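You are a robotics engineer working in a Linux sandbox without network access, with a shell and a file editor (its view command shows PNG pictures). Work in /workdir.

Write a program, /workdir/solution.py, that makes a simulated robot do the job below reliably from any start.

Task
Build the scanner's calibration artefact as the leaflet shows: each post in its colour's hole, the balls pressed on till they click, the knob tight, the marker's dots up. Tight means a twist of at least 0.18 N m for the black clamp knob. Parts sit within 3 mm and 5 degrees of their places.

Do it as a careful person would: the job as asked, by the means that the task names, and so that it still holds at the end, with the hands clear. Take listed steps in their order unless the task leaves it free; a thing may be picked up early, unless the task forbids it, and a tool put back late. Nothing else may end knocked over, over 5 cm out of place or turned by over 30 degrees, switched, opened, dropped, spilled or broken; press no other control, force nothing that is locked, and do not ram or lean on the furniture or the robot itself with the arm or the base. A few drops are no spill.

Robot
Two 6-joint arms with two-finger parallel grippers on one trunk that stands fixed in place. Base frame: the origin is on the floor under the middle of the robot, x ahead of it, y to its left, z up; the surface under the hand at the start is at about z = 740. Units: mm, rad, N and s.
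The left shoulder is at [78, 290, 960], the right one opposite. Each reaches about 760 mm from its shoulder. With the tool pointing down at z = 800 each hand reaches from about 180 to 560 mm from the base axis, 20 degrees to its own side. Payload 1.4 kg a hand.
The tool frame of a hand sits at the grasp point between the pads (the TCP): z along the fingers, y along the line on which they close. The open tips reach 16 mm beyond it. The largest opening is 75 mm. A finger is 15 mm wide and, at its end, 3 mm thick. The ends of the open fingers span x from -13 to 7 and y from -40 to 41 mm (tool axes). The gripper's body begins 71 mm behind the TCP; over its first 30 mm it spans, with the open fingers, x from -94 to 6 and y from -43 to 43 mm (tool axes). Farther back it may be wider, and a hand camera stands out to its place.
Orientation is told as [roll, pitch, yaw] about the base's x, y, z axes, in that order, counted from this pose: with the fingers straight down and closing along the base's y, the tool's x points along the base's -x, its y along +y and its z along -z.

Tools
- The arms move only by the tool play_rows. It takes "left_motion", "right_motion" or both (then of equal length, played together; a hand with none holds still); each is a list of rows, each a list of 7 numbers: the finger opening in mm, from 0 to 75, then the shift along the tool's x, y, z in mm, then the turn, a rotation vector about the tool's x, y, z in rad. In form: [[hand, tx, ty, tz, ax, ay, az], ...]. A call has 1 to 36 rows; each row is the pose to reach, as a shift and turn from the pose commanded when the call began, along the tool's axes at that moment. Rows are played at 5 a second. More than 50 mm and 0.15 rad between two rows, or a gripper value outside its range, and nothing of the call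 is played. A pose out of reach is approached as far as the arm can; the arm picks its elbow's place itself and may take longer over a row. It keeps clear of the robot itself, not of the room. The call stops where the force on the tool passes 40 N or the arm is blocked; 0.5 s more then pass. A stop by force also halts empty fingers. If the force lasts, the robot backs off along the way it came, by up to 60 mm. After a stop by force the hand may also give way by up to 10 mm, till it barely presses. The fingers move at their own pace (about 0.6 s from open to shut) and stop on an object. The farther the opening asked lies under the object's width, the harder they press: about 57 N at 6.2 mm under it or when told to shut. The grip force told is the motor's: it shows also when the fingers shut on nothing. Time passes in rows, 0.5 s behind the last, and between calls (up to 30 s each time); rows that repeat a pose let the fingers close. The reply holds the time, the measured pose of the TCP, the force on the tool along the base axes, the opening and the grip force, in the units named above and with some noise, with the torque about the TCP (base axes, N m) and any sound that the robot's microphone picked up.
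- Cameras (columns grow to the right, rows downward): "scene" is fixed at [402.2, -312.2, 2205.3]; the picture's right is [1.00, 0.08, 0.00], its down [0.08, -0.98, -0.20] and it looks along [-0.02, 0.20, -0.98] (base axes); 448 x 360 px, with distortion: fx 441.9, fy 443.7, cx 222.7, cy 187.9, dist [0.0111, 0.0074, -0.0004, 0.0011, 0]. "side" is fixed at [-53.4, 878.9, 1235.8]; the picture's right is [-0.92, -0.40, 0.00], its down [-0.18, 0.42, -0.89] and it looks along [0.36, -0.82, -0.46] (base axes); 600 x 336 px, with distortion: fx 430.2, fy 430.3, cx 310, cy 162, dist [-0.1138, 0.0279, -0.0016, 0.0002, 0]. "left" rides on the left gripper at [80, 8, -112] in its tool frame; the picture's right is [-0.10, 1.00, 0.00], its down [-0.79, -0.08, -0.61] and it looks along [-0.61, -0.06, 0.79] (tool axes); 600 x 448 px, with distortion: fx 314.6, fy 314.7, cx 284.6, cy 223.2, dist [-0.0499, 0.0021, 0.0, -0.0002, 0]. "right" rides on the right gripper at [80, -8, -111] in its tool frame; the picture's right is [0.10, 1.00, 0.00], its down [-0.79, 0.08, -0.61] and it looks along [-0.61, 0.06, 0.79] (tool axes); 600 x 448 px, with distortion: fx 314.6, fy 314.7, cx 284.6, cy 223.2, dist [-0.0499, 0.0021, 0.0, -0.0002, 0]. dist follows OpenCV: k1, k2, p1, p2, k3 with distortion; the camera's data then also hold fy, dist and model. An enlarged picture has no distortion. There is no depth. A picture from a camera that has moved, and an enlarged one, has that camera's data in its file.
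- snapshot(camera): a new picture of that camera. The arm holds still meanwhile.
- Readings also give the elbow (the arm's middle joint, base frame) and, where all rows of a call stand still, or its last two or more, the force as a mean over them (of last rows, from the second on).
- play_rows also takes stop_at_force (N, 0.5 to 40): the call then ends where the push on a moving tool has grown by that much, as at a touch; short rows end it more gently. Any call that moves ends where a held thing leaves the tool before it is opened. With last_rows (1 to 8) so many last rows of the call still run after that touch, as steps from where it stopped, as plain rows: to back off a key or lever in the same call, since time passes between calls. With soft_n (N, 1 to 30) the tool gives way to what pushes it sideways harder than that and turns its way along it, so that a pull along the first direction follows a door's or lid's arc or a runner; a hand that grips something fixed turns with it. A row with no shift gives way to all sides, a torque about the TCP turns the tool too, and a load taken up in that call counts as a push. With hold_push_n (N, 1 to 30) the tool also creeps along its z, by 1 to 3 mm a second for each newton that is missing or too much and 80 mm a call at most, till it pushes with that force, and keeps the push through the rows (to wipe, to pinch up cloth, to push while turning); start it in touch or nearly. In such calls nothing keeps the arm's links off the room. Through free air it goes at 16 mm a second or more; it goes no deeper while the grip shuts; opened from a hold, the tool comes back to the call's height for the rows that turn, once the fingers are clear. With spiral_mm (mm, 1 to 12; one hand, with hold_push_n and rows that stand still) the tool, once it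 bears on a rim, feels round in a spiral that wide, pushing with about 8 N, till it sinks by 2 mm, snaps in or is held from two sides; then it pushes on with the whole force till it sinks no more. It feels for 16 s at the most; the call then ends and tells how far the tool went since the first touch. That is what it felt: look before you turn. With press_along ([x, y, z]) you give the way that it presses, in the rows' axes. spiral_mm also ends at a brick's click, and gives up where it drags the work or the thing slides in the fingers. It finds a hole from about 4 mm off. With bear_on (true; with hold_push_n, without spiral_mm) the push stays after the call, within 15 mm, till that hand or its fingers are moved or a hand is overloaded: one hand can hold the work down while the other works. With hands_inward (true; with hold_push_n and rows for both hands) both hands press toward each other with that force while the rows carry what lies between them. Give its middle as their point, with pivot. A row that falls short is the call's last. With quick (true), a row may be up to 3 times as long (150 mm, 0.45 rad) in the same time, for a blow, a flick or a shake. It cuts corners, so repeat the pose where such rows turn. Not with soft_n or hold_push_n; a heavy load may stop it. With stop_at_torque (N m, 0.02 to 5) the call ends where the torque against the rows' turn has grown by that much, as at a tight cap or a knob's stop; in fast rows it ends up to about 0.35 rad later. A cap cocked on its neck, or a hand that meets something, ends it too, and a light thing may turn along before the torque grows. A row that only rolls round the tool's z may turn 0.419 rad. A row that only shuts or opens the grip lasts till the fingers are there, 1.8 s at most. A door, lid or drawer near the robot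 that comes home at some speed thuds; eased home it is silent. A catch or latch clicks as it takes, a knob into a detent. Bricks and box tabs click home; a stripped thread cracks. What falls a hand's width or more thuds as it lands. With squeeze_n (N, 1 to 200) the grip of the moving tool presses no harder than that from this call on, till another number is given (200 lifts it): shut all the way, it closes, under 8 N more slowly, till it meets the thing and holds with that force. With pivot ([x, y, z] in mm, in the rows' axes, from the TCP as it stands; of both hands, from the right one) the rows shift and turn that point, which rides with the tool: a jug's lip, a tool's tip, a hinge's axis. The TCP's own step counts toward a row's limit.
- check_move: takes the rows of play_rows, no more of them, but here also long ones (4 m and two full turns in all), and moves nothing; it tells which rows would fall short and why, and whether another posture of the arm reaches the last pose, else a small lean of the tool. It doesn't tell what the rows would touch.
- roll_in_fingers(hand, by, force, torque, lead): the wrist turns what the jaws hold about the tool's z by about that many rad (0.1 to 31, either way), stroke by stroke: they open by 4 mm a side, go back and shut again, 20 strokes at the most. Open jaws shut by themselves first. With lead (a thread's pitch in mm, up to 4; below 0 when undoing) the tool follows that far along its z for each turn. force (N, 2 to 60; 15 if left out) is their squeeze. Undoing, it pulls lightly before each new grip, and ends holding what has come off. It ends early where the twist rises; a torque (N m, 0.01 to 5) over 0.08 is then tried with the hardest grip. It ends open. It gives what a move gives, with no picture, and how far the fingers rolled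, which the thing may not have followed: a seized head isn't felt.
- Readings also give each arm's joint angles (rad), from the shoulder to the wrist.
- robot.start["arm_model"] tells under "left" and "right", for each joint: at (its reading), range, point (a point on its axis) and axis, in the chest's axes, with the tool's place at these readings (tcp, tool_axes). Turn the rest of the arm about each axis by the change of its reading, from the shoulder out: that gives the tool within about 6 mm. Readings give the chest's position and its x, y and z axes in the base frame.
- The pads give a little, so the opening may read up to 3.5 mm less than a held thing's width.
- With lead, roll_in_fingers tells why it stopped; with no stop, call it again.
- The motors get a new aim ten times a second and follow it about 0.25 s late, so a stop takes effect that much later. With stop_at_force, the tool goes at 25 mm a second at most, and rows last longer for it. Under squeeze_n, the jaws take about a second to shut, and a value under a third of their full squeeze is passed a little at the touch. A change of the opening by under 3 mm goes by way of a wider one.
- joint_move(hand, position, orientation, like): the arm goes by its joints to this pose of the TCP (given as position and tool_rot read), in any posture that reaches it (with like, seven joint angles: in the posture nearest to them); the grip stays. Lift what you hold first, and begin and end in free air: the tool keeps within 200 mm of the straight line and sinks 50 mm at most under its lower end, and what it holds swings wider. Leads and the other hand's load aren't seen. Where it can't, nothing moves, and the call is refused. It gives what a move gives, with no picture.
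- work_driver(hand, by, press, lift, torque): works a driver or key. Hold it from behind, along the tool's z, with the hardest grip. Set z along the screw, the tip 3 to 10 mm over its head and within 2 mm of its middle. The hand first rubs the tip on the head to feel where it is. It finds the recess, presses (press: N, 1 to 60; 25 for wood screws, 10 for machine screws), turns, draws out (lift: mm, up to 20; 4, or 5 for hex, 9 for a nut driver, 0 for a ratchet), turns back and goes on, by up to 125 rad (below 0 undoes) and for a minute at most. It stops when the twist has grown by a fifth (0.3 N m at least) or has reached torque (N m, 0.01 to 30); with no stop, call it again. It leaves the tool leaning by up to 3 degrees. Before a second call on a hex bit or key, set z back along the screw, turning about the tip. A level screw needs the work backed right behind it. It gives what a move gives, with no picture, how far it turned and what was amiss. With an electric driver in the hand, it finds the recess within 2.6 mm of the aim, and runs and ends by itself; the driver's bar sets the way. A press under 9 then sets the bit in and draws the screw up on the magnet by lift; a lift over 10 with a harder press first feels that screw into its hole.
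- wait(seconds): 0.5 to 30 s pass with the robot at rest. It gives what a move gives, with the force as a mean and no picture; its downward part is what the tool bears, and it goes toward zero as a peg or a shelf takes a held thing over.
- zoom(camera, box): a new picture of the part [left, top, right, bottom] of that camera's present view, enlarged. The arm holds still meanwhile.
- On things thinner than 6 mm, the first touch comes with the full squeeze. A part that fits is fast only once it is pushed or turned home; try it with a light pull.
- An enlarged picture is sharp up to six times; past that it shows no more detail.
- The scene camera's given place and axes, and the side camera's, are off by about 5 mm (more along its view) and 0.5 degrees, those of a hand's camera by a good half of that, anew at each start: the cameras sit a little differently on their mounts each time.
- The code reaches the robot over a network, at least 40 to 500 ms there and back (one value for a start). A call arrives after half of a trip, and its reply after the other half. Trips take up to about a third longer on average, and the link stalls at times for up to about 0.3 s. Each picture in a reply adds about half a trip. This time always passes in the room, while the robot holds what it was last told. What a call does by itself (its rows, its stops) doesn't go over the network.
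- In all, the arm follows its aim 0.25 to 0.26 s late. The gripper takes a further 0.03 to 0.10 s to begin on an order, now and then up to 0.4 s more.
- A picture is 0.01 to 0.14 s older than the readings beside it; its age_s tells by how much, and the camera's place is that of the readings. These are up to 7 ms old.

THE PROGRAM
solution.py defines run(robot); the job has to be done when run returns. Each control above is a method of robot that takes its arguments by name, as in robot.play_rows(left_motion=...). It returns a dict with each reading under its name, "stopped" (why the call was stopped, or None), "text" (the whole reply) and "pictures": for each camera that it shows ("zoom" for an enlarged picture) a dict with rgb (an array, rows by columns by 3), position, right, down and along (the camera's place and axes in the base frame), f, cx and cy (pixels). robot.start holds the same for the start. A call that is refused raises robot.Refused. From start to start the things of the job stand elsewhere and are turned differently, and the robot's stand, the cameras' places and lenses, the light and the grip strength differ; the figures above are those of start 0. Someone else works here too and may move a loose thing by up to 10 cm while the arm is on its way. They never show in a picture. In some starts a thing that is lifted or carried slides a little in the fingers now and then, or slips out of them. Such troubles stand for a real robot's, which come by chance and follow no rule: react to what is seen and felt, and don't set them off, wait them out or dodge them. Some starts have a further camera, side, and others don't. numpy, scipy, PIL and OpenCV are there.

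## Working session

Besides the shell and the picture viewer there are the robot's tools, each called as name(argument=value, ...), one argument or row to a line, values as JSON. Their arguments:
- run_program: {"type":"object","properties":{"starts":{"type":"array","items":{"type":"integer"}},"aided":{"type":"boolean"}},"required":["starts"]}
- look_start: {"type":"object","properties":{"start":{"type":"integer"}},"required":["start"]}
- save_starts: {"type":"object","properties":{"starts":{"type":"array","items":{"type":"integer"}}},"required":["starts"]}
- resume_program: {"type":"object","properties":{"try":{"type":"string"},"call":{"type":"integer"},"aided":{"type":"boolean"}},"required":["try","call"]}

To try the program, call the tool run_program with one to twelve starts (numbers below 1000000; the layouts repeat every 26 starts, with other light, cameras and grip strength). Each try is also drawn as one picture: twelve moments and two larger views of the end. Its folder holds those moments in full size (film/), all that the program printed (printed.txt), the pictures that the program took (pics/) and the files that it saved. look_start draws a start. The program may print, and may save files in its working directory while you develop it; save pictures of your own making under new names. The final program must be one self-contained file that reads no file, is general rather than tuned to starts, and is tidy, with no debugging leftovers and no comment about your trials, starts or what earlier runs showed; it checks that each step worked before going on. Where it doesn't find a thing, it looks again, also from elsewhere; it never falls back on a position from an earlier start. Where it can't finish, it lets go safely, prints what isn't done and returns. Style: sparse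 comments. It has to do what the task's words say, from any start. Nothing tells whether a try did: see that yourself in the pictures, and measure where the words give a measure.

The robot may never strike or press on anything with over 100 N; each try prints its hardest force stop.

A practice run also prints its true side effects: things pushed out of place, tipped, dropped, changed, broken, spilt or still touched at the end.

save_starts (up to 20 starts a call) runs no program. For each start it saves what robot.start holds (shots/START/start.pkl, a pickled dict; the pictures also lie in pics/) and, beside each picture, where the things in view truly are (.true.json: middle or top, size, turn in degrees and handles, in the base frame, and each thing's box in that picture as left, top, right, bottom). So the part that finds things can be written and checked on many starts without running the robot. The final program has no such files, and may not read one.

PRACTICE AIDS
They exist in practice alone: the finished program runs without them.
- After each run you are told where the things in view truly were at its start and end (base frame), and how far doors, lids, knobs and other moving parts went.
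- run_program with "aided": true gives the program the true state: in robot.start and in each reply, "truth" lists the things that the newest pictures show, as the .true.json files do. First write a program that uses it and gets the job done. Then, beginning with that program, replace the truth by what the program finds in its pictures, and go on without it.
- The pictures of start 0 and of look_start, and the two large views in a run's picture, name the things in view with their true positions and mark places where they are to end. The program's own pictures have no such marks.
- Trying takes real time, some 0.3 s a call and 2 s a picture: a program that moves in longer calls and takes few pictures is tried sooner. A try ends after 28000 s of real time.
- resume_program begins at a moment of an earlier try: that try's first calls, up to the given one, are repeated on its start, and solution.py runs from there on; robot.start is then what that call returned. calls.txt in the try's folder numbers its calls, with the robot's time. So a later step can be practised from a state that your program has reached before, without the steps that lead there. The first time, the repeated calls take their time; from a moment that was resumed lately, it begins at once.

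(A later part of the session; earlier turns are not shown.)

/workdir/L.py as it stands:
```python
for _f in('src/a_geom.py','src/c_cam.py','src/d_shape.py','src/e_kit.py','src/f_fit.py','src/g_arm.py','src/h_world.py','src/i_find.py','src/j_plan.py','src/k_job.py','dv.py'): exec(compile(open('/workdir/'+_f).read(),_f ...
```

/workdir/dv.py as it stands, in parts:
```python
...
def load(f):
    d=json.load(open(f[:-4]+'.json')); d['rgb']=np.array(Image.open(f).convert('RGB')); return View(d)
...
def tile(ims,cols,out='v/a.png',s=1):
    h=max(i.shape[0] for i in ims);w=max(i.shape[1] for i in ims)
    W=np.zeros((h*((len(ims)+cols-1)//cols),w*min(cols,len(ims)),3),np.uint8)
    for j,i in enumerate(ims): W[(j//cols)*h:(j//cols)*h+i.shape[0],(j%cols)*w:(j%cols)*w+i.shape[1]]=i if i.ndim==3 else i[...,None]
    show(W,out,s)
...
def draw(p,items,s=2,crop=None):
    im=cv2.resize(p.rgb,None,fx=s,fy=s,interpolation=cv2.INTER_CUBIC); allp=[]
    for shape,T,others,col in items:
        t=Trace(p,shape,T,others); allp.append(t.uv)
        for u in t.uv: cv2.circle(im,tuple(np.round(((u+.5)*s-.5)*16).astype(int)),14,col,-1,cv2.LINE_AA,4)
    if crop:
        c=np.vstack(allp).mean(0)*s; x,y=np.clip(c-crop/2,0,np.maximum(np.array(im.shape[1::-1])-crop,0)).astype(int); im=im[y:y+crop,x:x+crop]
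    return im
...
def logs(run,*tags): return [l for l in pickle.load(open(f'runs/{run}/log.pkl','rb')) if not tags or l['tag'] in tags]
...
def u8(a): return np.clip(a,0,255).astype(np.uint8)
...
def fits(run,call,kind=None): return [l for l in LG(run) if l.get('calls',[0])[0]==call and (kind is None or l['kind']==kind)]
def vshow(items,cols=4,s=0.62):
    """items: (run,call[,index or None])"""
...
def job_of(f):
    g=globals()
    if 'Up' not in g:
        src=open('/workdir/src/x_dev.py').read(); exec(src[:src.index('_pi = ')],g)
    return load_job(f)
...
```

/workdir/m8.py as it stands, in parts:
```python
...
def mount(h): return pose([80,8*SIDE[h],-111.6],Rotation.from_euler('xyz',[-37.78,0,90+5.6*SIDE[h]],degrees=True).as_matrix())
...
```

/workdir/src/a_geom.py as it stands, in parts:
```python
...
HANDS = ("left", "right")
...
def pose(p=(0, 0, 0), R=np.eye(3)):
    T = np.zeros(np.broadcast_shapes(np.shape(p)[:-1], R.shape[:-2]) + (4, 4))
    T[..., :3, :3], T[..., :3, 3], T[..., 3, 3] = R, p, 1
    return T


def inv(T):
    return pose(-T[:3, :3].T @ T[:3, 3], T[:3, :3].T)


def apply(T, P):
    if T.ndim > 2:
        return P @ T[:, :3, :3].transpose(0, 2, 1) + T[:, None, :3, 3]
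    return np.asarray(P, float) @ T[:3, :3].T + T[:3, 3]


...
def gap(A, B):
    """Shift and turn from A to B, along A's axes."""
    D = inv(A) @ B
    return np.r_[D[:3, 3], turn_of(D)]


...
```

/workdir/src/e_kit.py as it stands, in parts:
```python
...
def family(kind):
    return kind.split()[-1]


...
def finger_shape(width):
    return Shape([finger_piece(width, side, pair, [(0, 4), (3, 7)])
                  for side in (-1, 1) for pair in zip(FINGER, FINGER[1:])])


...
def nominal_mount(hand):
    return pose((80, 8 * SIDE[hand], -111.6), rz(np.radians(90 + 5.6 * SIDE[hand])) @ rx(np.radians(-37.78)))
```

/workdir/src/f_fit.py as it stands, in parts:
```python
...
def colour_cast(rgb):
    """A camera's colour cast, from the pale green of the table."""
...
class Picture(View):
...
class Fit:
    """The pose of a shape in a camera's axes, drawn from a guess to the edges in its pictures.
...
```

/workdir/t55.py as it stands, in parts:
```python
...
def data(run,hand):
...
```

View /workdir/v/a.png

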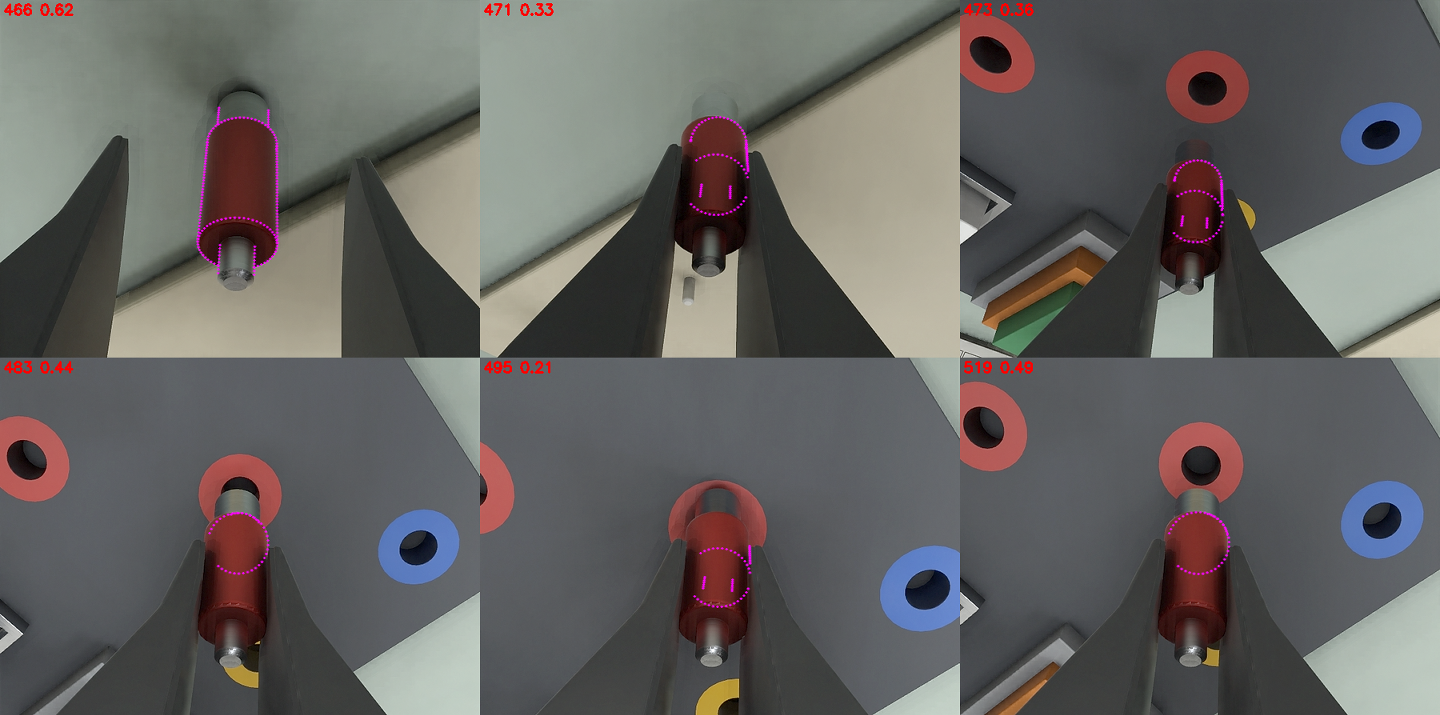

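```bash
cd /workdir; grep -n "def vshow" -A28 dv.py; grep -n "def logs" -A8 dv.py; cat src/f_fit.py
```

```text
104:def vshow(items,cols=4,s=0.62):
105-    """items: (run,call[,index or None])"""
106-    ims=[]
107-    for run,call,*k in items:
108-        run=run if '_' in run else '024_start'+run; F=fits(run,call); k=k[0] if k else 'best'
109-        if F and k is not None: ims.append(fshow(run,max(F,key=lambda l:l['support']) if k=='best' else F[k]))
110-        else:
111-            im=load(picfile(run,call)).rgb.copy(); cv2.putText(im,str(call),(4,18),0,.6,(255,0,0),2); ims.append(im)
112-    tile([u8(255*(i/255.)**0.7) for i in ims],cols,s=s)
113-def job_of(f):
114-    g=globals()
115-    if 'Up' not in g:
116-        src=open('/workdir/src/x_dev.py').read(); exec(src[:src.index('_pi = ')],g)
117-    return load_job(f)
118-note=lambda *a:None
66:def logs(run,*tags): return [l for l in pickle.load(open(f'runs/{run}/log.pkl','rb')) if not tags or l['tag'] in tags]
67-def hid(l): return [(hand_shape(round(l['width'])),inv(l['mount']))]
68-def sv(n):
69-    d=pickle.load(open(f'sv/{n}.pkl','rb')); p=Picture(d,d['cast']); p.truth=d['truth']; return p
70-SV=[0,1,2,3,4,5,7,8,9,10,12,13,14,15,18,19]
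71-def u8(a): return np.clip(a,0,255).astype(np.uint8)
72-def ortho(v,x0,x1,y0,y1,z,s=1):
73-    ys,xs=np.mgrid[x1:x0:-1/s,y1:y0:-1/s]; P=np.dstack([ys,xs,np.full(xs.shape,z)]); uv=v.pixel(apply(inv(v.T),P))
74-    return u8(sample(v.rgb,uv)*v.inside(uv)[...,None])


# Pictures: colours, and fitting a shape's edges to them.

HUES = {"red": -8.0, "orange": -53.0, "yellow": -76.0, "green": -143.0, "blue": 128.0}
TINTS = {"table": (-0.06, -0.075), "pale": (0.0, 0.0), "beige": (0.06, -0.145), "sky": (-0.135, 0.14)}


def ramp(x, low, high):
    return np.clip((x - low) / (high - low), 0, 1)


def chroma(rgb):
    L = np.log(rgb.astype(np.float32) + 8)
    return np.stack([L[..., 0] - L[..., 1], L[..., 2] - L[..., 1]], -1)


def glare(rgb):
    return ramp(rgb.min(-1), 232.0, 246.0)


def colour_cast(rgb):
    """A camera's colour cast, from the pale green of the table."""
    px = rgb.reshape(-1, 3)
    c = chroma(px[(px.min(1) > 70) & (px.max(1) < 245)])
    c = c[(c.sum(1) < -0.07) & (c[:, 0] < 0.06)]
    counts, a, b = np.histogram2d(*c.T, bins=60, range=[[-0.4, 0.2], [-0.45, 0.15]])
    i, j = np.unravel_index(ndimage.gaussian_filter(counts, 1.2).argmax(), counts.shape)
    return np.array([a[i], b[j]]) + 0.005 - TINTS["table"]


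def colour_map(rgb, cast, gain, name):
    """How much each pixel looks like the named colour, from 0 to 1."""
    c = chroma(rgb) - cast.astype(np.float32)
    strength, level = np.hypot(c[..., 0], c[..., 1]), gain * rgb.mean(-1)
    if name == "dark":
        return ramp(level, 135, 85) * ramp(strength, 0.5, 0.3)
    if name in TINTS:
        off = np.hypot(c[..., 0] - TINTS[name][0], c[..., 1] - TINTS[name][1])
        return np.maximum(ramp(level, 55, 95) * ramp(off, 0.09, 0.035), glare(rgb) * (name == "pale"))
    off = np.abs(wrap(np.degrees(np.arctan2(c[..., 1], c[..., 0])) - HUES[name], 360.0))
    strength = strength + 0.15 * ramp(level, 105, 85) * (name == "blue")
    return ramp(strength, 0.22, 0.6) * ramp(off, 32, 14) * ramp(rgb.max(-1), 15, 35)


def sample(image, uv):
    uv = uv.astype(np.float32)
    return cv2.remap(image, uv[..., 0], uv[..., 1], cv2.INTER_LINEAR, borderMode=cv2.BORDER_REPLICATE)


class Picture(View):
    def __init__(self, data, cast):
        super().__init__(data)
        self.cast, self.gain, self.maps = cast, data.get("gain", 1.0), {}
        self.smooth = cv2.GaussianBlur(self.rgb.astype(np.float32), (0, 0), 0.8)
        self.vivid = self.smooth + 3 * cv2.GaussianBlur(self.smooth - self.smooth.mean(-1, keepdims=True), (0, 0), 0.8)

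    def colour(self, name):
        if name not in self.maps:
            self.maps[name] = colour_map(self.smooth, self.cast, self.gain, name).astype(np.float32)
        return self.maps[name]

    def cue(self, name):
        """A map that rises toward the named colour; a white thing in shade is still less green than the table."""
        if name != "pale":
            return self.colour(name)
        if "warm" not in self.maps:
            warmth = np.clip(chroma(self.smooth)[..., 0] - self.cast[0], -0.1, 0.03) / 0.07
            self.maps["warm"] = np.float32(0.5 * self.colour(name) + warmth)
        return self.maps["warm"]

    def grain(self):
        """Edge direction at each pixel, as a vector at twice its angle, at most 1 long."""
        if "grain" not in self.maps:
            gx, gy = (cv2.Sobel(self.vivid, -1, i, 1 - i) / 8 for i in (1, 0))
            v = np.dstack([(gx * gx - gy * gy).mean(-1), 2 * (gx * gy).mean(-1)])
            floor = (1.5 + 0.015 * self.smooth.mean(-1)) ** 2
            self.maps["grain"] = v / (np.linalg.norm(v, axis=-1) + floor)[..., None]
        return self.maps["grain"]


class Trace:
    """The edges of a shape at pose T (camera axes) as a picture should show them."""

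    def __init__(self, picture, shape, T, others, pixels=5.0):
        self.picture = picture
        self.scale = picture.f[0] / max(norm(apply(T, shape.middle)), 60.0)
        P, along, across, sides = shape.edges(inv(T)[:3, 3], max(pixels / self.scale, shape.reach / 40))
        Q = apply(T, P)
        keep = picture.inside(picture.pixel(Q), 4) & (Q[:, 2] > 30)
        for other, S in others:
            back = inv(S)
            for s in (-1.2, 1.2):
                keep &= other.first_hit(back[:3, 3], apply(back @ T, P + s * across))[0] > 0.99
        self.P, self.sides = P[keep], [side[keep] for side in sides]
        self.uv = picture.pixel(Q[keep])
        tangent = unit(picture.pixel(apply(T, self.P + 0.1 * along[keep])) - self.uv)
        normal = tangent[:, ::-1] * [1, -1]
        sign = ((picture.pixel(apply(T, self.P + 0.1 * across[keep])) - self.uv) * normal).sum(1)
        self.normal = normal * np.sign(sign)[:, None]
        self.outer = self.sides[0] != self.sides[1]

    def colour_terms(self):
        for name in set(self.sides[0]) | set(self.sides[1]):
            sign = (self.sides[1] == name) * 1.0 - (self.sides[0] == name)
            if name and sign.any():
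                yield name, sign

    def shifts(self, reach):
        """Score of each shift of the whole trace in the picture, and those shifts."""
        stride = max(1.0, reach / 20)
        axis = np.arange(-reach, reach + 0.1, stride)
        grid = np.stack(np.meshgrid(axis, axis), -1).reshape(-1, 2)
        blur = max(stride, 0.7 * self.scale, 1.0)
        pick = slice(None, None, 1 + len(self.uv) // 160)
        uv, n = self.uv[pick, None] + grid, self.normal[pick]
        double = np.c_[n[:, 0] ** 2 - n[:, 1] ** 2, 2 * n[:, 0] * n[:, 1]]
        score = (sample(cv2.GaussianBlur(self.picture.grain(), (0, 0), blur), uv) * double[:, None]).sum((0, 2))
        for name, sign in self.colour_terms():
            image = cv2.GaussianBlur(self.picture.cue(name), (0, 0), blur * 0.7)
            d = 1.5 * blur * n[:, None]
            score += 0.7 * sign[pick] @ (sample(image, uv + d) - sample(image, uv - d))
        return score / len(n), grid

    def peaks(self, reach, count=4):
        """Offsets and strengths of the best edges found across each point."""
        t = np.arange(-int(reach) - 4, int(reach) + 5.0)
        uv = self.uv[:, None] + t[:, None] * self.normal[:, None]
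        line = sample(self.picture.vivid, uv)
        slope = np.sqrt((((line[:, 2:] - line[:, :-2]) / 2) ** 2).mean(-1))[:, 2:-2]
        hint = np.zeros(slope.shape)
        for name, sign in self.colour_terms():
            m = sample(self.picture.cue(name), uv)
            hint += np.maximum(sign[:, None] * (m[:, 6:] - m[:, :-6]), -1.0 * (name != "pale"))
        floor = 1.0 + 0.012 * line.mean(-1)[:, 3:-3]
        strength = slope / (slope + floor) * np.where(self.outer[:, None], 0.55 + 0.45 * np.clip(hint * 1.5, -1, 1), 0.7)
        a, b, c = slope[:, :-2], slope[:, 1:-1], slope[:, 2:]
        strength = np.where((b > a) & (b >= c), strength[:, 1:-1], 0)
        offset = t[4:-4] + 0.5 * (a - c) / np.minimum(a - 2 * b + c, -1e-6)
        best = np.argsort(-strength, 1)[:, :count]
        return np.take_along_axis(offset, best, 1).clip(-reach - 1, reach + 1), np.take_along_axis(strength, best, 1)


class Fit:
    """The pose of a shape in a camera's axes, drawn from a guess to the edges in its pictures.

    sigma is the guess's doubt (shift and turn, along the shape's axes, about its middle); others hide it.
    """

    def __init__(self, pictures, shape, guess, sigma, others=(), search=0.0):
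        self.pictures, self.shape, self.others = pictures, shape, others
        self.middle = pose(shape.middle)
        self.guess, self.T = guess, guess
        self.prior = np.diag(np.asarray(sigma, float) ** -2) if np.ndim(sigma) == 1 else np.linalg.inv(sigma)
        self.support, self.count, self.info = 0.0, 0, self.prior
        if search:
            self.shift(search)
        for reach in (3.0, 1.5, 0.6, 0.0):
            self.settle(reach)

    @property
    def weight(self):
        """How much of the outline is found, beyond what any picture would show by chance."""
        return (self.support - 0.15) * self.count ** 0.5

    def shift(self, search):
        trace = Trace(self.pictures[0], self.shape, self.T, self.others)
        if len(trace.P) > 8:
            reach = search * trace.scale
            score, grid = trace.shifts(reach)
            d = grid[np.argmax(score - 0.03 * (grid ** 2).sum(1) / reach ** 2)]
            mid = trace.uv.mean(0)
            self.T = pose(R=swing(trace.picture.ray(mid), trace.picture.ray(mid + d))) @ self.T

    def moved(self, x):
        return self.T @ self.middle @ twist(x) @ inv(self.middle)

    def settle(self, reach):
        rows = []
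        for picture in self.pictures:
            trace = Trace(picture, self.shape, self.T, self.others)
            if len(trace.P) > 3:
                slopes = [((picture.pixel(apply(self.moved(x), trace.P)) - trace.uv) * trace.normal).sum(1) / x.sum()
                          for x in np.diag([0.01] * 3 + [1e-4] * 3)]
                pixels = max(reach * trace.scale, 2.5)
                rows.append((np.array(slopes).T, *trace.peaks(pixels), np.full(len(trace.P), pixels)))
        if not rows:
            self.support, self.count = 0.0, 0
            return
        J, offset, strength, pixels = (np.concatenate(r) for r in zip(*rows))
        away = gap(self.guess @ self.middle, self.T @ self.middle)
        x, each = np.zeros(6), np.arange(len(J))
        for share in (0.8, 0.6, 0.45, 0.35, 0.3, 0.3):
            spread = share * pixels
            weight = strength * np.exp(-0.5 * ((offset - (J @ x)[:, None]) / spread[:, None]) ** 2)
            best = weight.argmax(1)
            w = weight[each, best] ** 2 / spread ** 2 * 0.5
            self.info = J.T @ (J * w[:, None]) + self.prior
            x = np.linalg.solve(self.info, J.T @ (w * offset[each, best]) - self.prior @ away)
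        self.T = self.moved(x)
        self.support, self.count = float(weight[each, best].mean()), len(J)
```

```bash
cd /workdir; python3 - <<'EOF'
exec(open('L.py').read())
for c in (471,473):
    F=fits('034_start114',c)
    print(c,[(round(l['support'],2), gap(l['guess'],l['X'])[:3].round(0).tolist()) for l in F][:30])
vshow([('034_start114',471,0),('034_start114',473,0),('034_start114',566,0)],3,0.8)
EOF
```

```text
471 [(0.08, [-0.0, -0.0, -0.0]), (0.27, [-6.0, -7.0, -14.0]), (0.28, [-0.0, -0.0, -0.0]), (0.28, [-1.0, -2.0, -6.0]), (0.29, [0.0, -0.0, -1.0]), (0.28, [-1.0, -3.0, -14.0]), (0.27, [0.0, 1.0, -1.0]), (0.32, [4.0, 4.0, -8.0]), (0.33, [-0.0, 0.0, -0.0]), (0.25, [3.0, 1.0, -13.0]), (0.26, [0.0, 1.0, -0.0]), (0.26, [6.0, 6.0, -3.0]), (0.27, [0.0, 0.0, -0.0]), (0.24, [6.0, 3.0, -10.0]), (0.26, [0.0, 0.0, -0.0]), (0.26, [7.0, 5.0, 0.0]), (0.26, [0.0, 0.0, -0.0]), (0.3, [7.0, 3.0, -6.0]), (0.31, [0.0, 0.0, -0.0]), (0.23, [11.0, 9.0, 2.0]), (0.24, [0.0, 0.0, 0.0]), (0.28, [11.0, 7.0, -4.0]), (0.29, [0.0, -0.0, 0.0]), (0.24, [15.0, 14.0, 3.0]), (0.23, [0.0, -0.0, 0.0]), (0.19, [6.0, 5.0, 2.0]), (0.2, [0.0, -0.0, 0.0]), (0.15, [4.0, 5.0, 6.0]), (0.14, [0.0, 0.0, 0.0])]
473 [(0.15, [0.0, 0.0, -0.0]), (0.34, [-6.0, -6.0, -16.0]), (0.35, [0.0, 0.0, -1.0]), (0.36, [-1.0, -0.0, -9.0]), (0.36, [-0.0, -1.0, 0.0]), (0.31, [-1.0, -3.0, -13.0]), (0.3, [-0.0, -0.0, -0.0]), (0.32, [4.0, 4.0, -7.0]), (0.36, [0.0, 0.0, -0.0]), (0.32, [3.0, 2.0, -12.0]), (0.32, [0.0, 0.0, -0.0]), (0.32, [7.0, 5.0, -2.0]), (0.32, [-0.0, -0.0, 0.0]), (0.32, [6.0, 3.0, -8.0]), (0.32, [-0.0, -0.0, 0.0]), (0.3, [8.0, 6.0, 2.0]), (0.3, [-0.0, -0.0, 0.0]), (0.31, [7.0, 3.0, -6.0]), (0.33, [-0.0, -0.0, 0.0]), (0.27, [12.0, 10.0, 2.0]), (0.28, [0.0, 0.0, 0.0]), (0.28, [11.0, 8.0, -4.0]), (0.3, [0.0, 0.0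, 0.0]), (0.23, [15.0, 13.0, 5.0]), (0.24, [0.0, 0.0, 0.0]), (0.21, [6.0, 4.0, 3.0]), (0.21, [0.0, -0.0, -0.0]), (0.16, [4.0, 4.0, 4.0]), (0.17, [0.0, 0.0, -0.0])]
```

View /workdir/v/a.png

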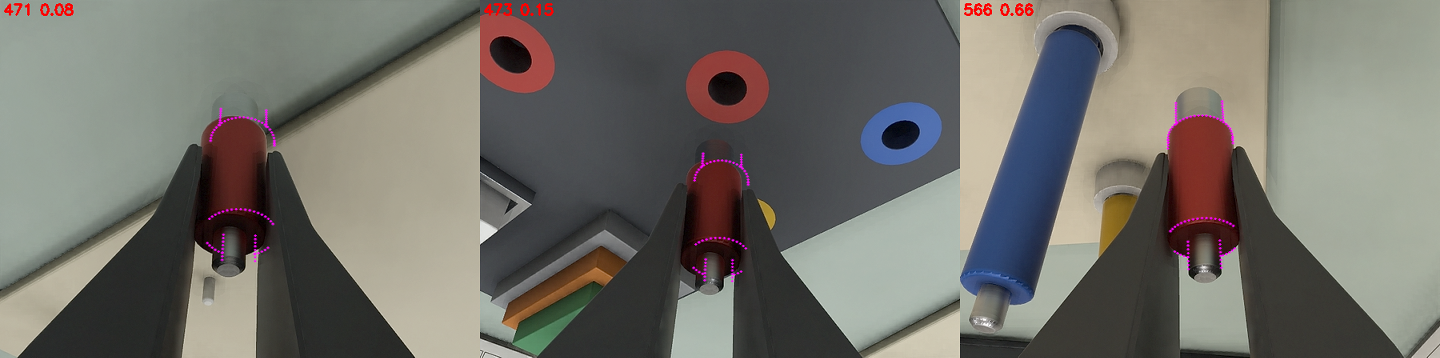

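```bash
cd /workdir; cat > t58.py <<'EOF'
exec(open('L.py').read())
for d in sorted(glob.glob('runs/03[34]_start*')):
    run=d[5:]; job=job_of(run+'/cal'); L=logs(run); Q=[l for l in L if l['tag']=='q']
    out={h:[] for h in HANDS}; last={}
    for l in L:
        if l['tag']=='attempt' and np.ndim(l['sigma'])==2:
            c=l['calls'][0]
            if c in last: continue
            last[c]=1
            hand=[q for q in Q if q['call']<=c][-1]['hand']; arm=job.arms[hand=='right']
            g=apply(arm.mount@l['guess'],l['middle']); x=apply(arm.mount@l['X'],l['middle'])
            out[hand].append((family(l['kind']),g[1],x[1],l['support']))
    s=''
    for h in HANDS:
        arm=job.arms[h=='right']
        s+=f" {h[0]} mount{gap(nominal_mount(h),arm.mount)[:3].round(1)}"
        for k in ('block','marker','knob','post','ball'):
            v=np.array([o[1:] for o in out[h] if o[0]==k and o[3]>0.4])
            if len(v): s+=f" {k[:2]}{np.median(v[:,1]):+.1f}"
        s+=' |'
    print(run[:3],run[9:].rjust(3),s)
EOF
python3 t58.py
```

```text
033 111  l mount[1.  2.7 1.8] bl+0.1 kn+0.2 po+0.0 ba+0.2 | r mount[-0.7 -0.6  6.1] ma+0.3 ba+0.5 |
033  78  l mount[-1.  -2.2  0. ] bl+0.0 kn+0.0 po-0.1 ba-0.2 | r mount[1.5 0.1 1.8] bl+0.2 ma+0.2 po+0.2 ba-0.2 |
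033  79  l mount[-3.9  0.9  2. ] bl+0.1 kn+0.0 po+0.0 | r mount[1.8 0.4 5.4] ma+0.2 ba+0.4 |
033  80  l mount[ 2.2 -5.3 -4. ] bl+0.1 kn+5.1 po+0.0 | r mount[ 0.6  0.5 -3.5] ma+0.1 ba+0.1 |
033  81  l mount[-1.9  0.   1.2] bl+0.1 kn-0.0 po-0.0 ba-0.3 | r mount[-4.2  3.5 -1.6] bl+0.2 ma+0.4 ba+0.1 |
033  82  l mount[2.8 1.4 1.7] bl+0.1 kn+0.1 po+0.0 | r mount[0.5 0.6 3.9] bl+0.2 ma+0.3 ba+0.2 |
033  87  l mount[-0.5  0.8  0.1] po-0.0 ba+0.3 | r mount[-0.1 -0.4 -0.8] bl+0.0 ma+0.3 ba+0.3 |
033  88  l mount[ 0.4 -3.3  0. ] bl-0.1 kn+0.0 po-0.2 ba+0.1 | r mount[-0.5 -2.7 -3.1] bl+0.3 ma+0.2 ba+0.3 |
033  92  l mount[ 2.4 -1.2 -3. ] bl-0.1 kn-0.0 po-0.2 | r mount[0.8 2.1 0.5] bl+0.3 ma+0.4 kn+2.2 po+0.5 ba+0.1 |
033  93  l mount[-2.  -1.8  3.5] bl+0.1 kn+0.3 po+0.1 ba-0.0 | r mount[ 3.5 -0.7 -1.8] ma+0.0 ba-0.1 |
033  96  l mount[ 2.4 -2.3 -0.1] bl-0.0 ma-0.0 kn-0.1 po-0.1 ba+0.2 | r mount[ 3.1 -0.7  4. ] ma+8.2 po+0.3 ba+0.5 |
033  97  l mount[ 1.3 -1.1 -2.8] bl-0.0 ma-0.1 kn-0.1 po-0.2 ba+0.2 | r mount[-0.7  0.   4.7] bl+0.2 ma-0.3 po+0.3 ba-0.0 |
034 104  l mount[1.8 0.  4.4] bl+0.1 po-0.2 ba-0.0 | r mount[ 3.2 -0.9 -2.6] bl+0.1 ma+0.2 po+0.1 ba-0.0 |
034 105  l mount[-1.   0.5  2.9] bl+0.1 kn+0.3 po+0.2 | r mount[-1.9 -3.1  0.7] ma+0.1 ba+0.1 |
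034 106  l mount[-0.3  3.1  4.1] bl+0.0 kn+0.9 po+0.1 | r mount[ 1.1 -1.2 -0. ] ma+0.2 ba+0.1 |
034 107  l mount[-0.   1.4  1.3] bl+0.1 kn+0.1 po-0.0 ba-0.3 | r mount[-2.6  1.  -2.5] bl+0.2 ma+0.3 ba+0.2 |
034 113  l mount[ 0.2 -0.1 -3.4] bl-0.3 kn-1.3 po+0.0 ba+0.2 | r mount[ 2.7  1.2 -1.3] bl+0.3 ma+0.2 ba+0.0 |
034 114  l mount[-0.8  1.1  0.7] bl+0.1 kn+0.2 po+0.0 ba+0.3 | r mount[0.3 1.1 0.7] bl-2.2 ma-2.3 po-1.8 ba-2.1 |
034 118  l mount[ 0.8  3.7 -0.9] bl+0.0 kn+0.1 po-0.0 | r mount[ 2.8 -0.7  0.6] bl+0.2 ma+0.3 kn-0.5 po+0.3 ba-0.0 |
034 119  l mount[1.3 0.2 1.6] bl-0.0 kn-0.1 po-0.0 ba+0.2 | r mount[ 0.1 -0.8  0.5] ma+0.3 ba+0.6 |
034 122  l mount[-0.2 -1.   0.8] bl+0.1 ma-0.0 po-0.1 ba+0.3 | r mount[ 0.1  0.4 -0.2] ba+0.4 |
034 123  l mount[-0.1  2.5 -0. ] bl-0.0 ma-0.1 kn+0.0 po-0.1 | r mount[1.  1.7 1. ] bl+0.1 ma+0.4 po+0.4 ba+0.3 |
034  80  l mount[ 2.2 -5.3 -4. ] bl+0.0 kn+0.7 po-0.0 | r mount[ 0.6  0.5 -3.5] ma+0.1 ba+0.3 |
034  87  l mount[-0.5  0.8  0.1] bl+0.2 kn+1.5 po-0.0 ba-0.2 | r mount[-0.1 -0.4 -0.8] bl+0.3 ma+0.3 ba+0.2 |
```

```bash
cd /workdir; ls runs/034_start114/pics | head -5; ls shots | tr '\n' ' '; sed -n 76,103p dv.py
```

```text
000_left.json
000_left.png
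000_right.json
000_right.png
000_scene.json
0 1 10 11 12 13 14 15 16 17 18 19 2 3 4 5 6 7 8 9     im=u8(cv2.resize(p.rgb,None,fx=s,fy=s,interpolation=cv2.INTER_CUBIC))
    for t in things:
        tr=Trace(p,t.shape,inv(p.T)@t.T,(),2.5)
        for u in tr.uv: cv2.circle(im,tuple(np.round(((u+.5)*s-.5)*16).astype(int)),8,(255,0,255),-1,cv2.LINE_AA,4)
    return im
def found(n): return [Thing(k,T) for k,T in pickle.load(open(f'sv/found{n}.pkl','rb'))]
def fpic(run,l,i=0):
    p=pic(picfile(run,l['calls'][i]),l['cast']); p.T=l['cam']; return p
@functools.lru_cache(None)
def picmap(run):
    calls=[int(x.split()[0]) for x in open(f'runs/{run}/calls.txt') if x.split()[-1] in('snapshot','zoom')]
    fs=sorted([f for f in glob.glob(f'runs/{run}/pics/*.png') if '/000_' not in f],key=lambda f:int(f.split('/')[-1].split('_')[0]))
    return dict(zip(calls[::-1],fs[::-1]))
def picfile(run,call): return picmap(run)[call]
def fshape(name,n,w=0):
    if name=='hand': return hand_shape(round(w))
    if name!='asm': return SHAPES[name]
    S=list(SHAPES['base'].solids)
    for st in DEVSTEPS:
        if len(S)>=n: break
        S+=[s.moved(st.T[:3,3]) for s in SHAPES[st.kind].solids]
    return Shape(S)
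def fothers(l): return [(fshape(k,n,w),T) for k,T,n,w in l['others']]
def fshow(run,l,i=0,s=1,X=None):
    p=fpic(run,l,i); im=draw(p,[(fshape(l['kind'],l['n']),l['X'] if X is None else X,fothers(l),(255,0,255))],s); cv2.putText(im,f"{l['calls'][i]} {l['support']:.2f}",(4,18),0,.6,(255,0,0),2); return im
DEVSTEPS=STEPS
LG=functools.lru_cache(None)(logs)
def fits(run,call,kind=None): return [l for l in LG(run) if l.get('calls',[0])[0]==call and (kind is None or l['kind']==kind)]
```

save_starts(
  starts=[114,104,105,106,107,113,118,119,122,123,80,87,92,96,111,78,79,81,82,88],
)

```text
shots/114: start.pkl, pics/000_scene.true.json, pics/000_right.true.json, pics/000_left.true.json, pics/000_side.true.json
shots/104: start.pkl, pics/000_scene.true.json, pics/000_right.true.json, pics/000_left.true.json, pics/000_side.true.json
shots/105: start.pkl, pics/000_scene.true.json, pics/000_right.true.json, pics/000_left.true.json, pics/000_side.true.json
shots/106: start.pkl, pics/000_scene.true.json, pics/000_right.true.json, pics/000_left.true.json, pics/000_side.true.json
shots/107: start.pkl, pics/000_scene.true.json, pics/000_right.true.json, pics/000_left.true.json, pics/000_side.true.json
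shots/113: start.pkl, pics/000_scene.true.json, pics/000_right.true.json, pics/000_left.true.json, pics/000_side.true.json
shots/118: start.pkl, pics/000_scene.true.json, pics/000_right.true.json, pics/000_left.true.json, pics/000_side.true.json
shots/119: start.pkl, pics/000_scene.true.json, pics/000_right.true.json, pics/000_left.true.json, pics/000_side.true.json
shots/122: start.pkl, pics/000_scene.true.json, pics/000_right.true.json, pics/000_left.true.json, pics/000_side.true.json
shots/123: start.pkl, pics/000_scene.true.json, pics/000_right.true.json, pics/000_left.true.json, pics/000_side.true.json
shots/80: start.pkl, pics/000_scene.true.json, pics/000_right.true.json, pics/000_left.true.json, pics/000_side.true.json
shots/87: start.pkl, pics/000_scene.true.json, pics/000_right.true.json, pics/000_left.true.json, pics/000_side.true.json
shots/92: start.pkl, pics/000_scene.true.json, pics/000_right.true.json, pics/000_left.true.json, pics/000_side.true.json
shots/96: start.pkl, pics/000_scene.true.json, pics/000_right.true.json, pics/000_left.true.json, pics/000_side.true.json
shots/111: start.pkl, pics/000_scene.true.json, pics/000_right.true.json, pics/000_left.true.json, pics/000_side.true.json
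shots/78: start.pkl, pics/000_scene.true.json, pics/000_right.true.json, pics/000_left.true.json, pics/000_side.true.json
shots/79: start.pkl, pics/000_scene.true.json, pics/000_right.true.json, pics/000_left.true.json, pics/000_side.true.json
shots/81: start.pkl, pics/000_scene.true.json, pics/000_right.true.json, pics/000_left.true.json, pics/000_side.true.json
shots/82: start.pkl, pics/000_scene.true.json, pics/000_right.true.json, pics/000_left.true.json, pics/000_side.true.json
shots/88: start.pkl, pics/000_scene.true.json, pics/000_right.true.json, pics/000_left.true.json, pics/000_side.true.json
```

```bash
cd /workdir; cat > t59.py <<'EOF'
exec(open('L.py').read())
def mount_fits(n,hand):
    st=pickle.load(open(f'shots/{n}/start.pkl','rb')); data=st['pictures'][hand]; p=Picture(data,colour_cast(data['rgb'])); w=st[hand+'_grip_width']
    M=nominal_mount(hand); S=finger_shape(w)
    f0=Fit([p],S,inv(M),[2.0]*3+[0.004]*3,search=5)
    return p,S,M,f0
if __name__=='__main__':
    ims=[]
    for n in sorted(map(int,os.listdir('shots'))):
        s=f'{n:3}'
        for h in HANDS:
            p,S,M,f0=mount_fits(n,h)
            F=[Fit([p],S,inv(M)@pose([x,y,0]),[2.0]*3+[0.004]*3) for x in (-3,0,3) for y in (-5,-2.5,0,2.5,5)]
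            b=max(F,key=lambda f:f.support); b=Fit([p],S,b.T,[2.0]*3+[0.004]*3)
            s+=f" | {h[0]} {f0.support:.2f} {b.support:.2f} {gap(f0.T,b.T)[:3].round(1)} {(gap(f0.T,b.T)[3:]*57).round(1)}"
            if n==114 and h=='right': ims+=[draw(p,[(S,f.T,[],(255,0,255))],1.6) for f in (f0,b)]
        print(s)
    tile([u8(255*(i/255.)**0.7) for i in ims],2,s=0.8)
EOF
python3 t59.py
```

```text
  0 | l 0.80 0.80 [-0.  -0.   0.1] [-0.  0. -0.] | r 0.81 0.82 [ 0.  0. -0.] [-0.  -0.   0.1]
  1 | l 0.86 0.86 [ 0.  -0.  -0.1] [ 0.   0.1 -0. ] | r 0.83 0.83 [-0.   0.   0.1] [ 0. -0.  0.]
  2 | l 0.86 0.87 [ 0.  -0.  -0.1] [ 0.   0.  -0.1] | r 0.72 0.72 [ 0.1  0.1 -0.2] [-0.   0.   0.1]
  3 | l 0.86 0.86 [-0. -0. -0.] [ 0.  -0.1 -0. ] | r 0.71 0.72 [ 0.1 -0.  -0.1] [0.  0.1 0. ]
  4 | l 0.69 0.70 [ 0.  -0.1 -0.1] [ 0.   0.  -0.1] | r 0.75 0.75 [-0.  -0.   0.2] [ 0.  0. -0.]
  5 | l 0.75 0.76 [ 0.1 -0.  -0.1] [-0.   0.1 -0.1] | r 0.72 0.72 [0. 0. 0.] [0.  0.  0.1]
  6 | l 0.72 0.73 [ 0.1 -0.  -0.2] [ 0. -0. -0.] | r 0.87 0.88 [ 0.   0.  -0.1] [ 0. -0.  0.]
  7 | l 0.80 0.81 [-0.  -0.1  0.1] [ 0.   0.  -0.1] | r 0.86 0.86 [ 0.   0.  -0.1] [0.  0.1 0.1]
  8 | l 0.81 0.83 [ 0.1 -0.1 -0.3] [ 0.  -0.1 -0.1] | r 0.83 0.84 [ 0.1  0.1 -0.1] [-0.   0.1  0.1]
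  9 | l 0.84 0.84 [ 0.  -0.  -0.2] [ 0. -0. -0.] | r 0.87 0.88 [0. 0. 0.] [0.1 0.1 0. ]
 10 | l 0.82 0.82 [-0.  0.  0.] [-0. -0. -0.] | r 0.83 0.83 [0. 0. 0.] [0.  0.  0.1]
 11 | l 0.81 0.81 [ 0.   0.  -0.1] [-0.   0.1  0. ] | r 0.87 0.87 [-0.  -0.   0.1] [ 0. -0. -0.]
 12 | l 0.85 0.86 [ 0.   0.  -0.1] [-0.  0.  0.] | r 0.74 0.75 [-0.1  0.   0.2] [0. 0. 0.]
 13 | l 0.77 0.78 [ 0.  0. -0.] [-0.  0. -0.] | r 0.87 0.88 [-0.  0.  0.] [ 0.  -0.1  0. ]
 14 | l 0.72 0.72 [ 0. -0. -0.] [-0.   0.1 -0. ] | r 0.82 0.83 [ 0.1  0.  -0.2] [-0.   0.   0.1]
 15 | l 0.71 0.72 [ 0.1 -0.  -0.2] [-0.   0.  -0.1] | r 0.86 0.87 [0. 0. 0.] [-0.   0.   0.1]
 16 | l 0.85 0.86 [ 0.1 -0.  -0.1] [ 0.   0.  -0.1] | r 0.86 0.86 [0. 0. 0.] [0.1 0.1 0. ]
 17 | l 0.86 0.86 [ 0. -0.  0.] [-0.   0.  -0.1] | r 0.78 0.78 [-0.   0.   0.1] [0. 0. 0.]
 18 | l 0.85 0.85 [-0. -0. -0.] [-0.  -0.  -0.1] | r 0.80 0.80 [ 0.  0. -0.] [0.1 0.  0. ]
 19 | l 0.61 0.62 [ 0.  -0.  -0.2] [ 0.1 -0.  -0.1] | r 0.88 0.88 [-0.1 -0.   0.3] [ 0.  0. -0.]
 78 | l 0.80 0.80 [ 0. -0. -0.] [-0.  0. -0.] | r 0.77 0.77 [ 0.   0.  -0.1] [0. 0. 0.]
 79 | l 0.83 0.83 [-0.   0.  -0.1] [-0.  -0.1  0. ] | r 0.81 0.81 [ 0.  -0.  -0.1] [ 0. -0.  0.]
 80 | l 0.84 0.84 [-0.  -0.   0.1] [ 0.  0. -0.] | r 0.73 0.73 [-0.1  0.   0.2] [ 0. -0.  0.]
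 81 | l 0.76 0.77 [ 0.  0. -0.] [-0.  0.  0.] | r 0.68 0.69 [-0.   0.1  0.2] [0.  0.  0.1]
 82 | l 0.80 0.81 [ 0.  -0.1 -0.1] [ 0.   0.  -0.1] | r 0.72 0.73 [ 0.1  0.  -0.2] [-0.  0.  0.]
 87 | l 0.87 0.87 [-0. -0. -0.] [ 0. -0. -0.] | r 0.84 0.85 [ 0.   0.1 -0. ] [-0.   0.   0.1]
 88 | l 0.76 0.77 [ 0.  -0.1 -0.1] [ 0.  -0.  -0.1] | r 0.82 0.82 [-0.1  0.   0.1] [-0.  -0.1  0.1]
 92 | l 0.75 0.74 [-0.  -0.1  0.1] [ 0.   0.  -0.1] | r 0.75 0.75 [0. 0. 0.] [0. 0. 0.]
 96 | l 0.80 0.80 [ 0.  -0.1 -0.1] [ 0.  -0.  -0.1] | r 0.84 0.84 [ 0.   0.  -0.1] [0. 0. 0.]
104 | l 0.75 0.76 [ 0.1 -0.1 -0.2] [ 0.  -0.  -0.1] | r 0.81 0.81 [-0.  -0.   0.1] [ 0. -0. -0.]
105 | l 0.84 0.84 [-0.  -0.  -0.1] [-0.  -0.1 -0. ] | r 0.85 0.86 [-0.   0.  -0.1] [ 0.  -0.1  0. ]
106 | l 0.69 0.70 [ 0.  -0.  -0.2] [ 0.  -0.1 -0. ] | r 0.70 0.70 [-0. -0.  0.] [ 0.1 -0.  -0. ]
107 | l 0.86 0.86 [ 0. -0. -0.] [-0. -0. -0.] | r 0.75 0.76 [-0.   0.   0.2] [0.1 0.1 0. ]
111 | l 0.86 0.87 [ 0. -0. -0.] [-0.   0.1 -0. ] | r 0.79 0.79 [ 0.1  0.  -0.3] [-0.  -0.   0.1]
113 | l 0.86 0.87 [-0.  -0.   0.1] [-0.  0. -0.] | r 0.87 0.87 [-0.1 -0.   0. ] [ 0.  -0.1  0. ]
114 | l 0.80 0.81 [-0.  0. -0.] [-0.1 -0.   0. ] | r 0.48 0.88 [ 4.1 -2.4 -7.5] [ 0.1 -0.1 -0. ]
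118 | l 0.69 0.69 [ 0.  -0.   0.1] [ 0.   0.1 -0. ] | r 0.76 0.77 [-0. -0. -0.] [ 0.  -0.1  0. ]
119 | l 0.71 0.71 [ 0.  -0.  -0.1] [-0.  0. -0.] | r 0.84 0.85 [ 0.  0. -0.] [0. 0. 0.]
122 | l 0.79 0.79 [ 0.  -0.  -0.1] [ 0. -0. -0.] | r 0.81 0.82 [-0. -0.  0.] [ 0.1  0.  -0. ]
123 | l 0.63 0.63 [ 0.  -0.   0.1] [-0.  0. -0.] | r 0.81 0.81 [ 0.  0. -0.] [0. 0. 0.]
```

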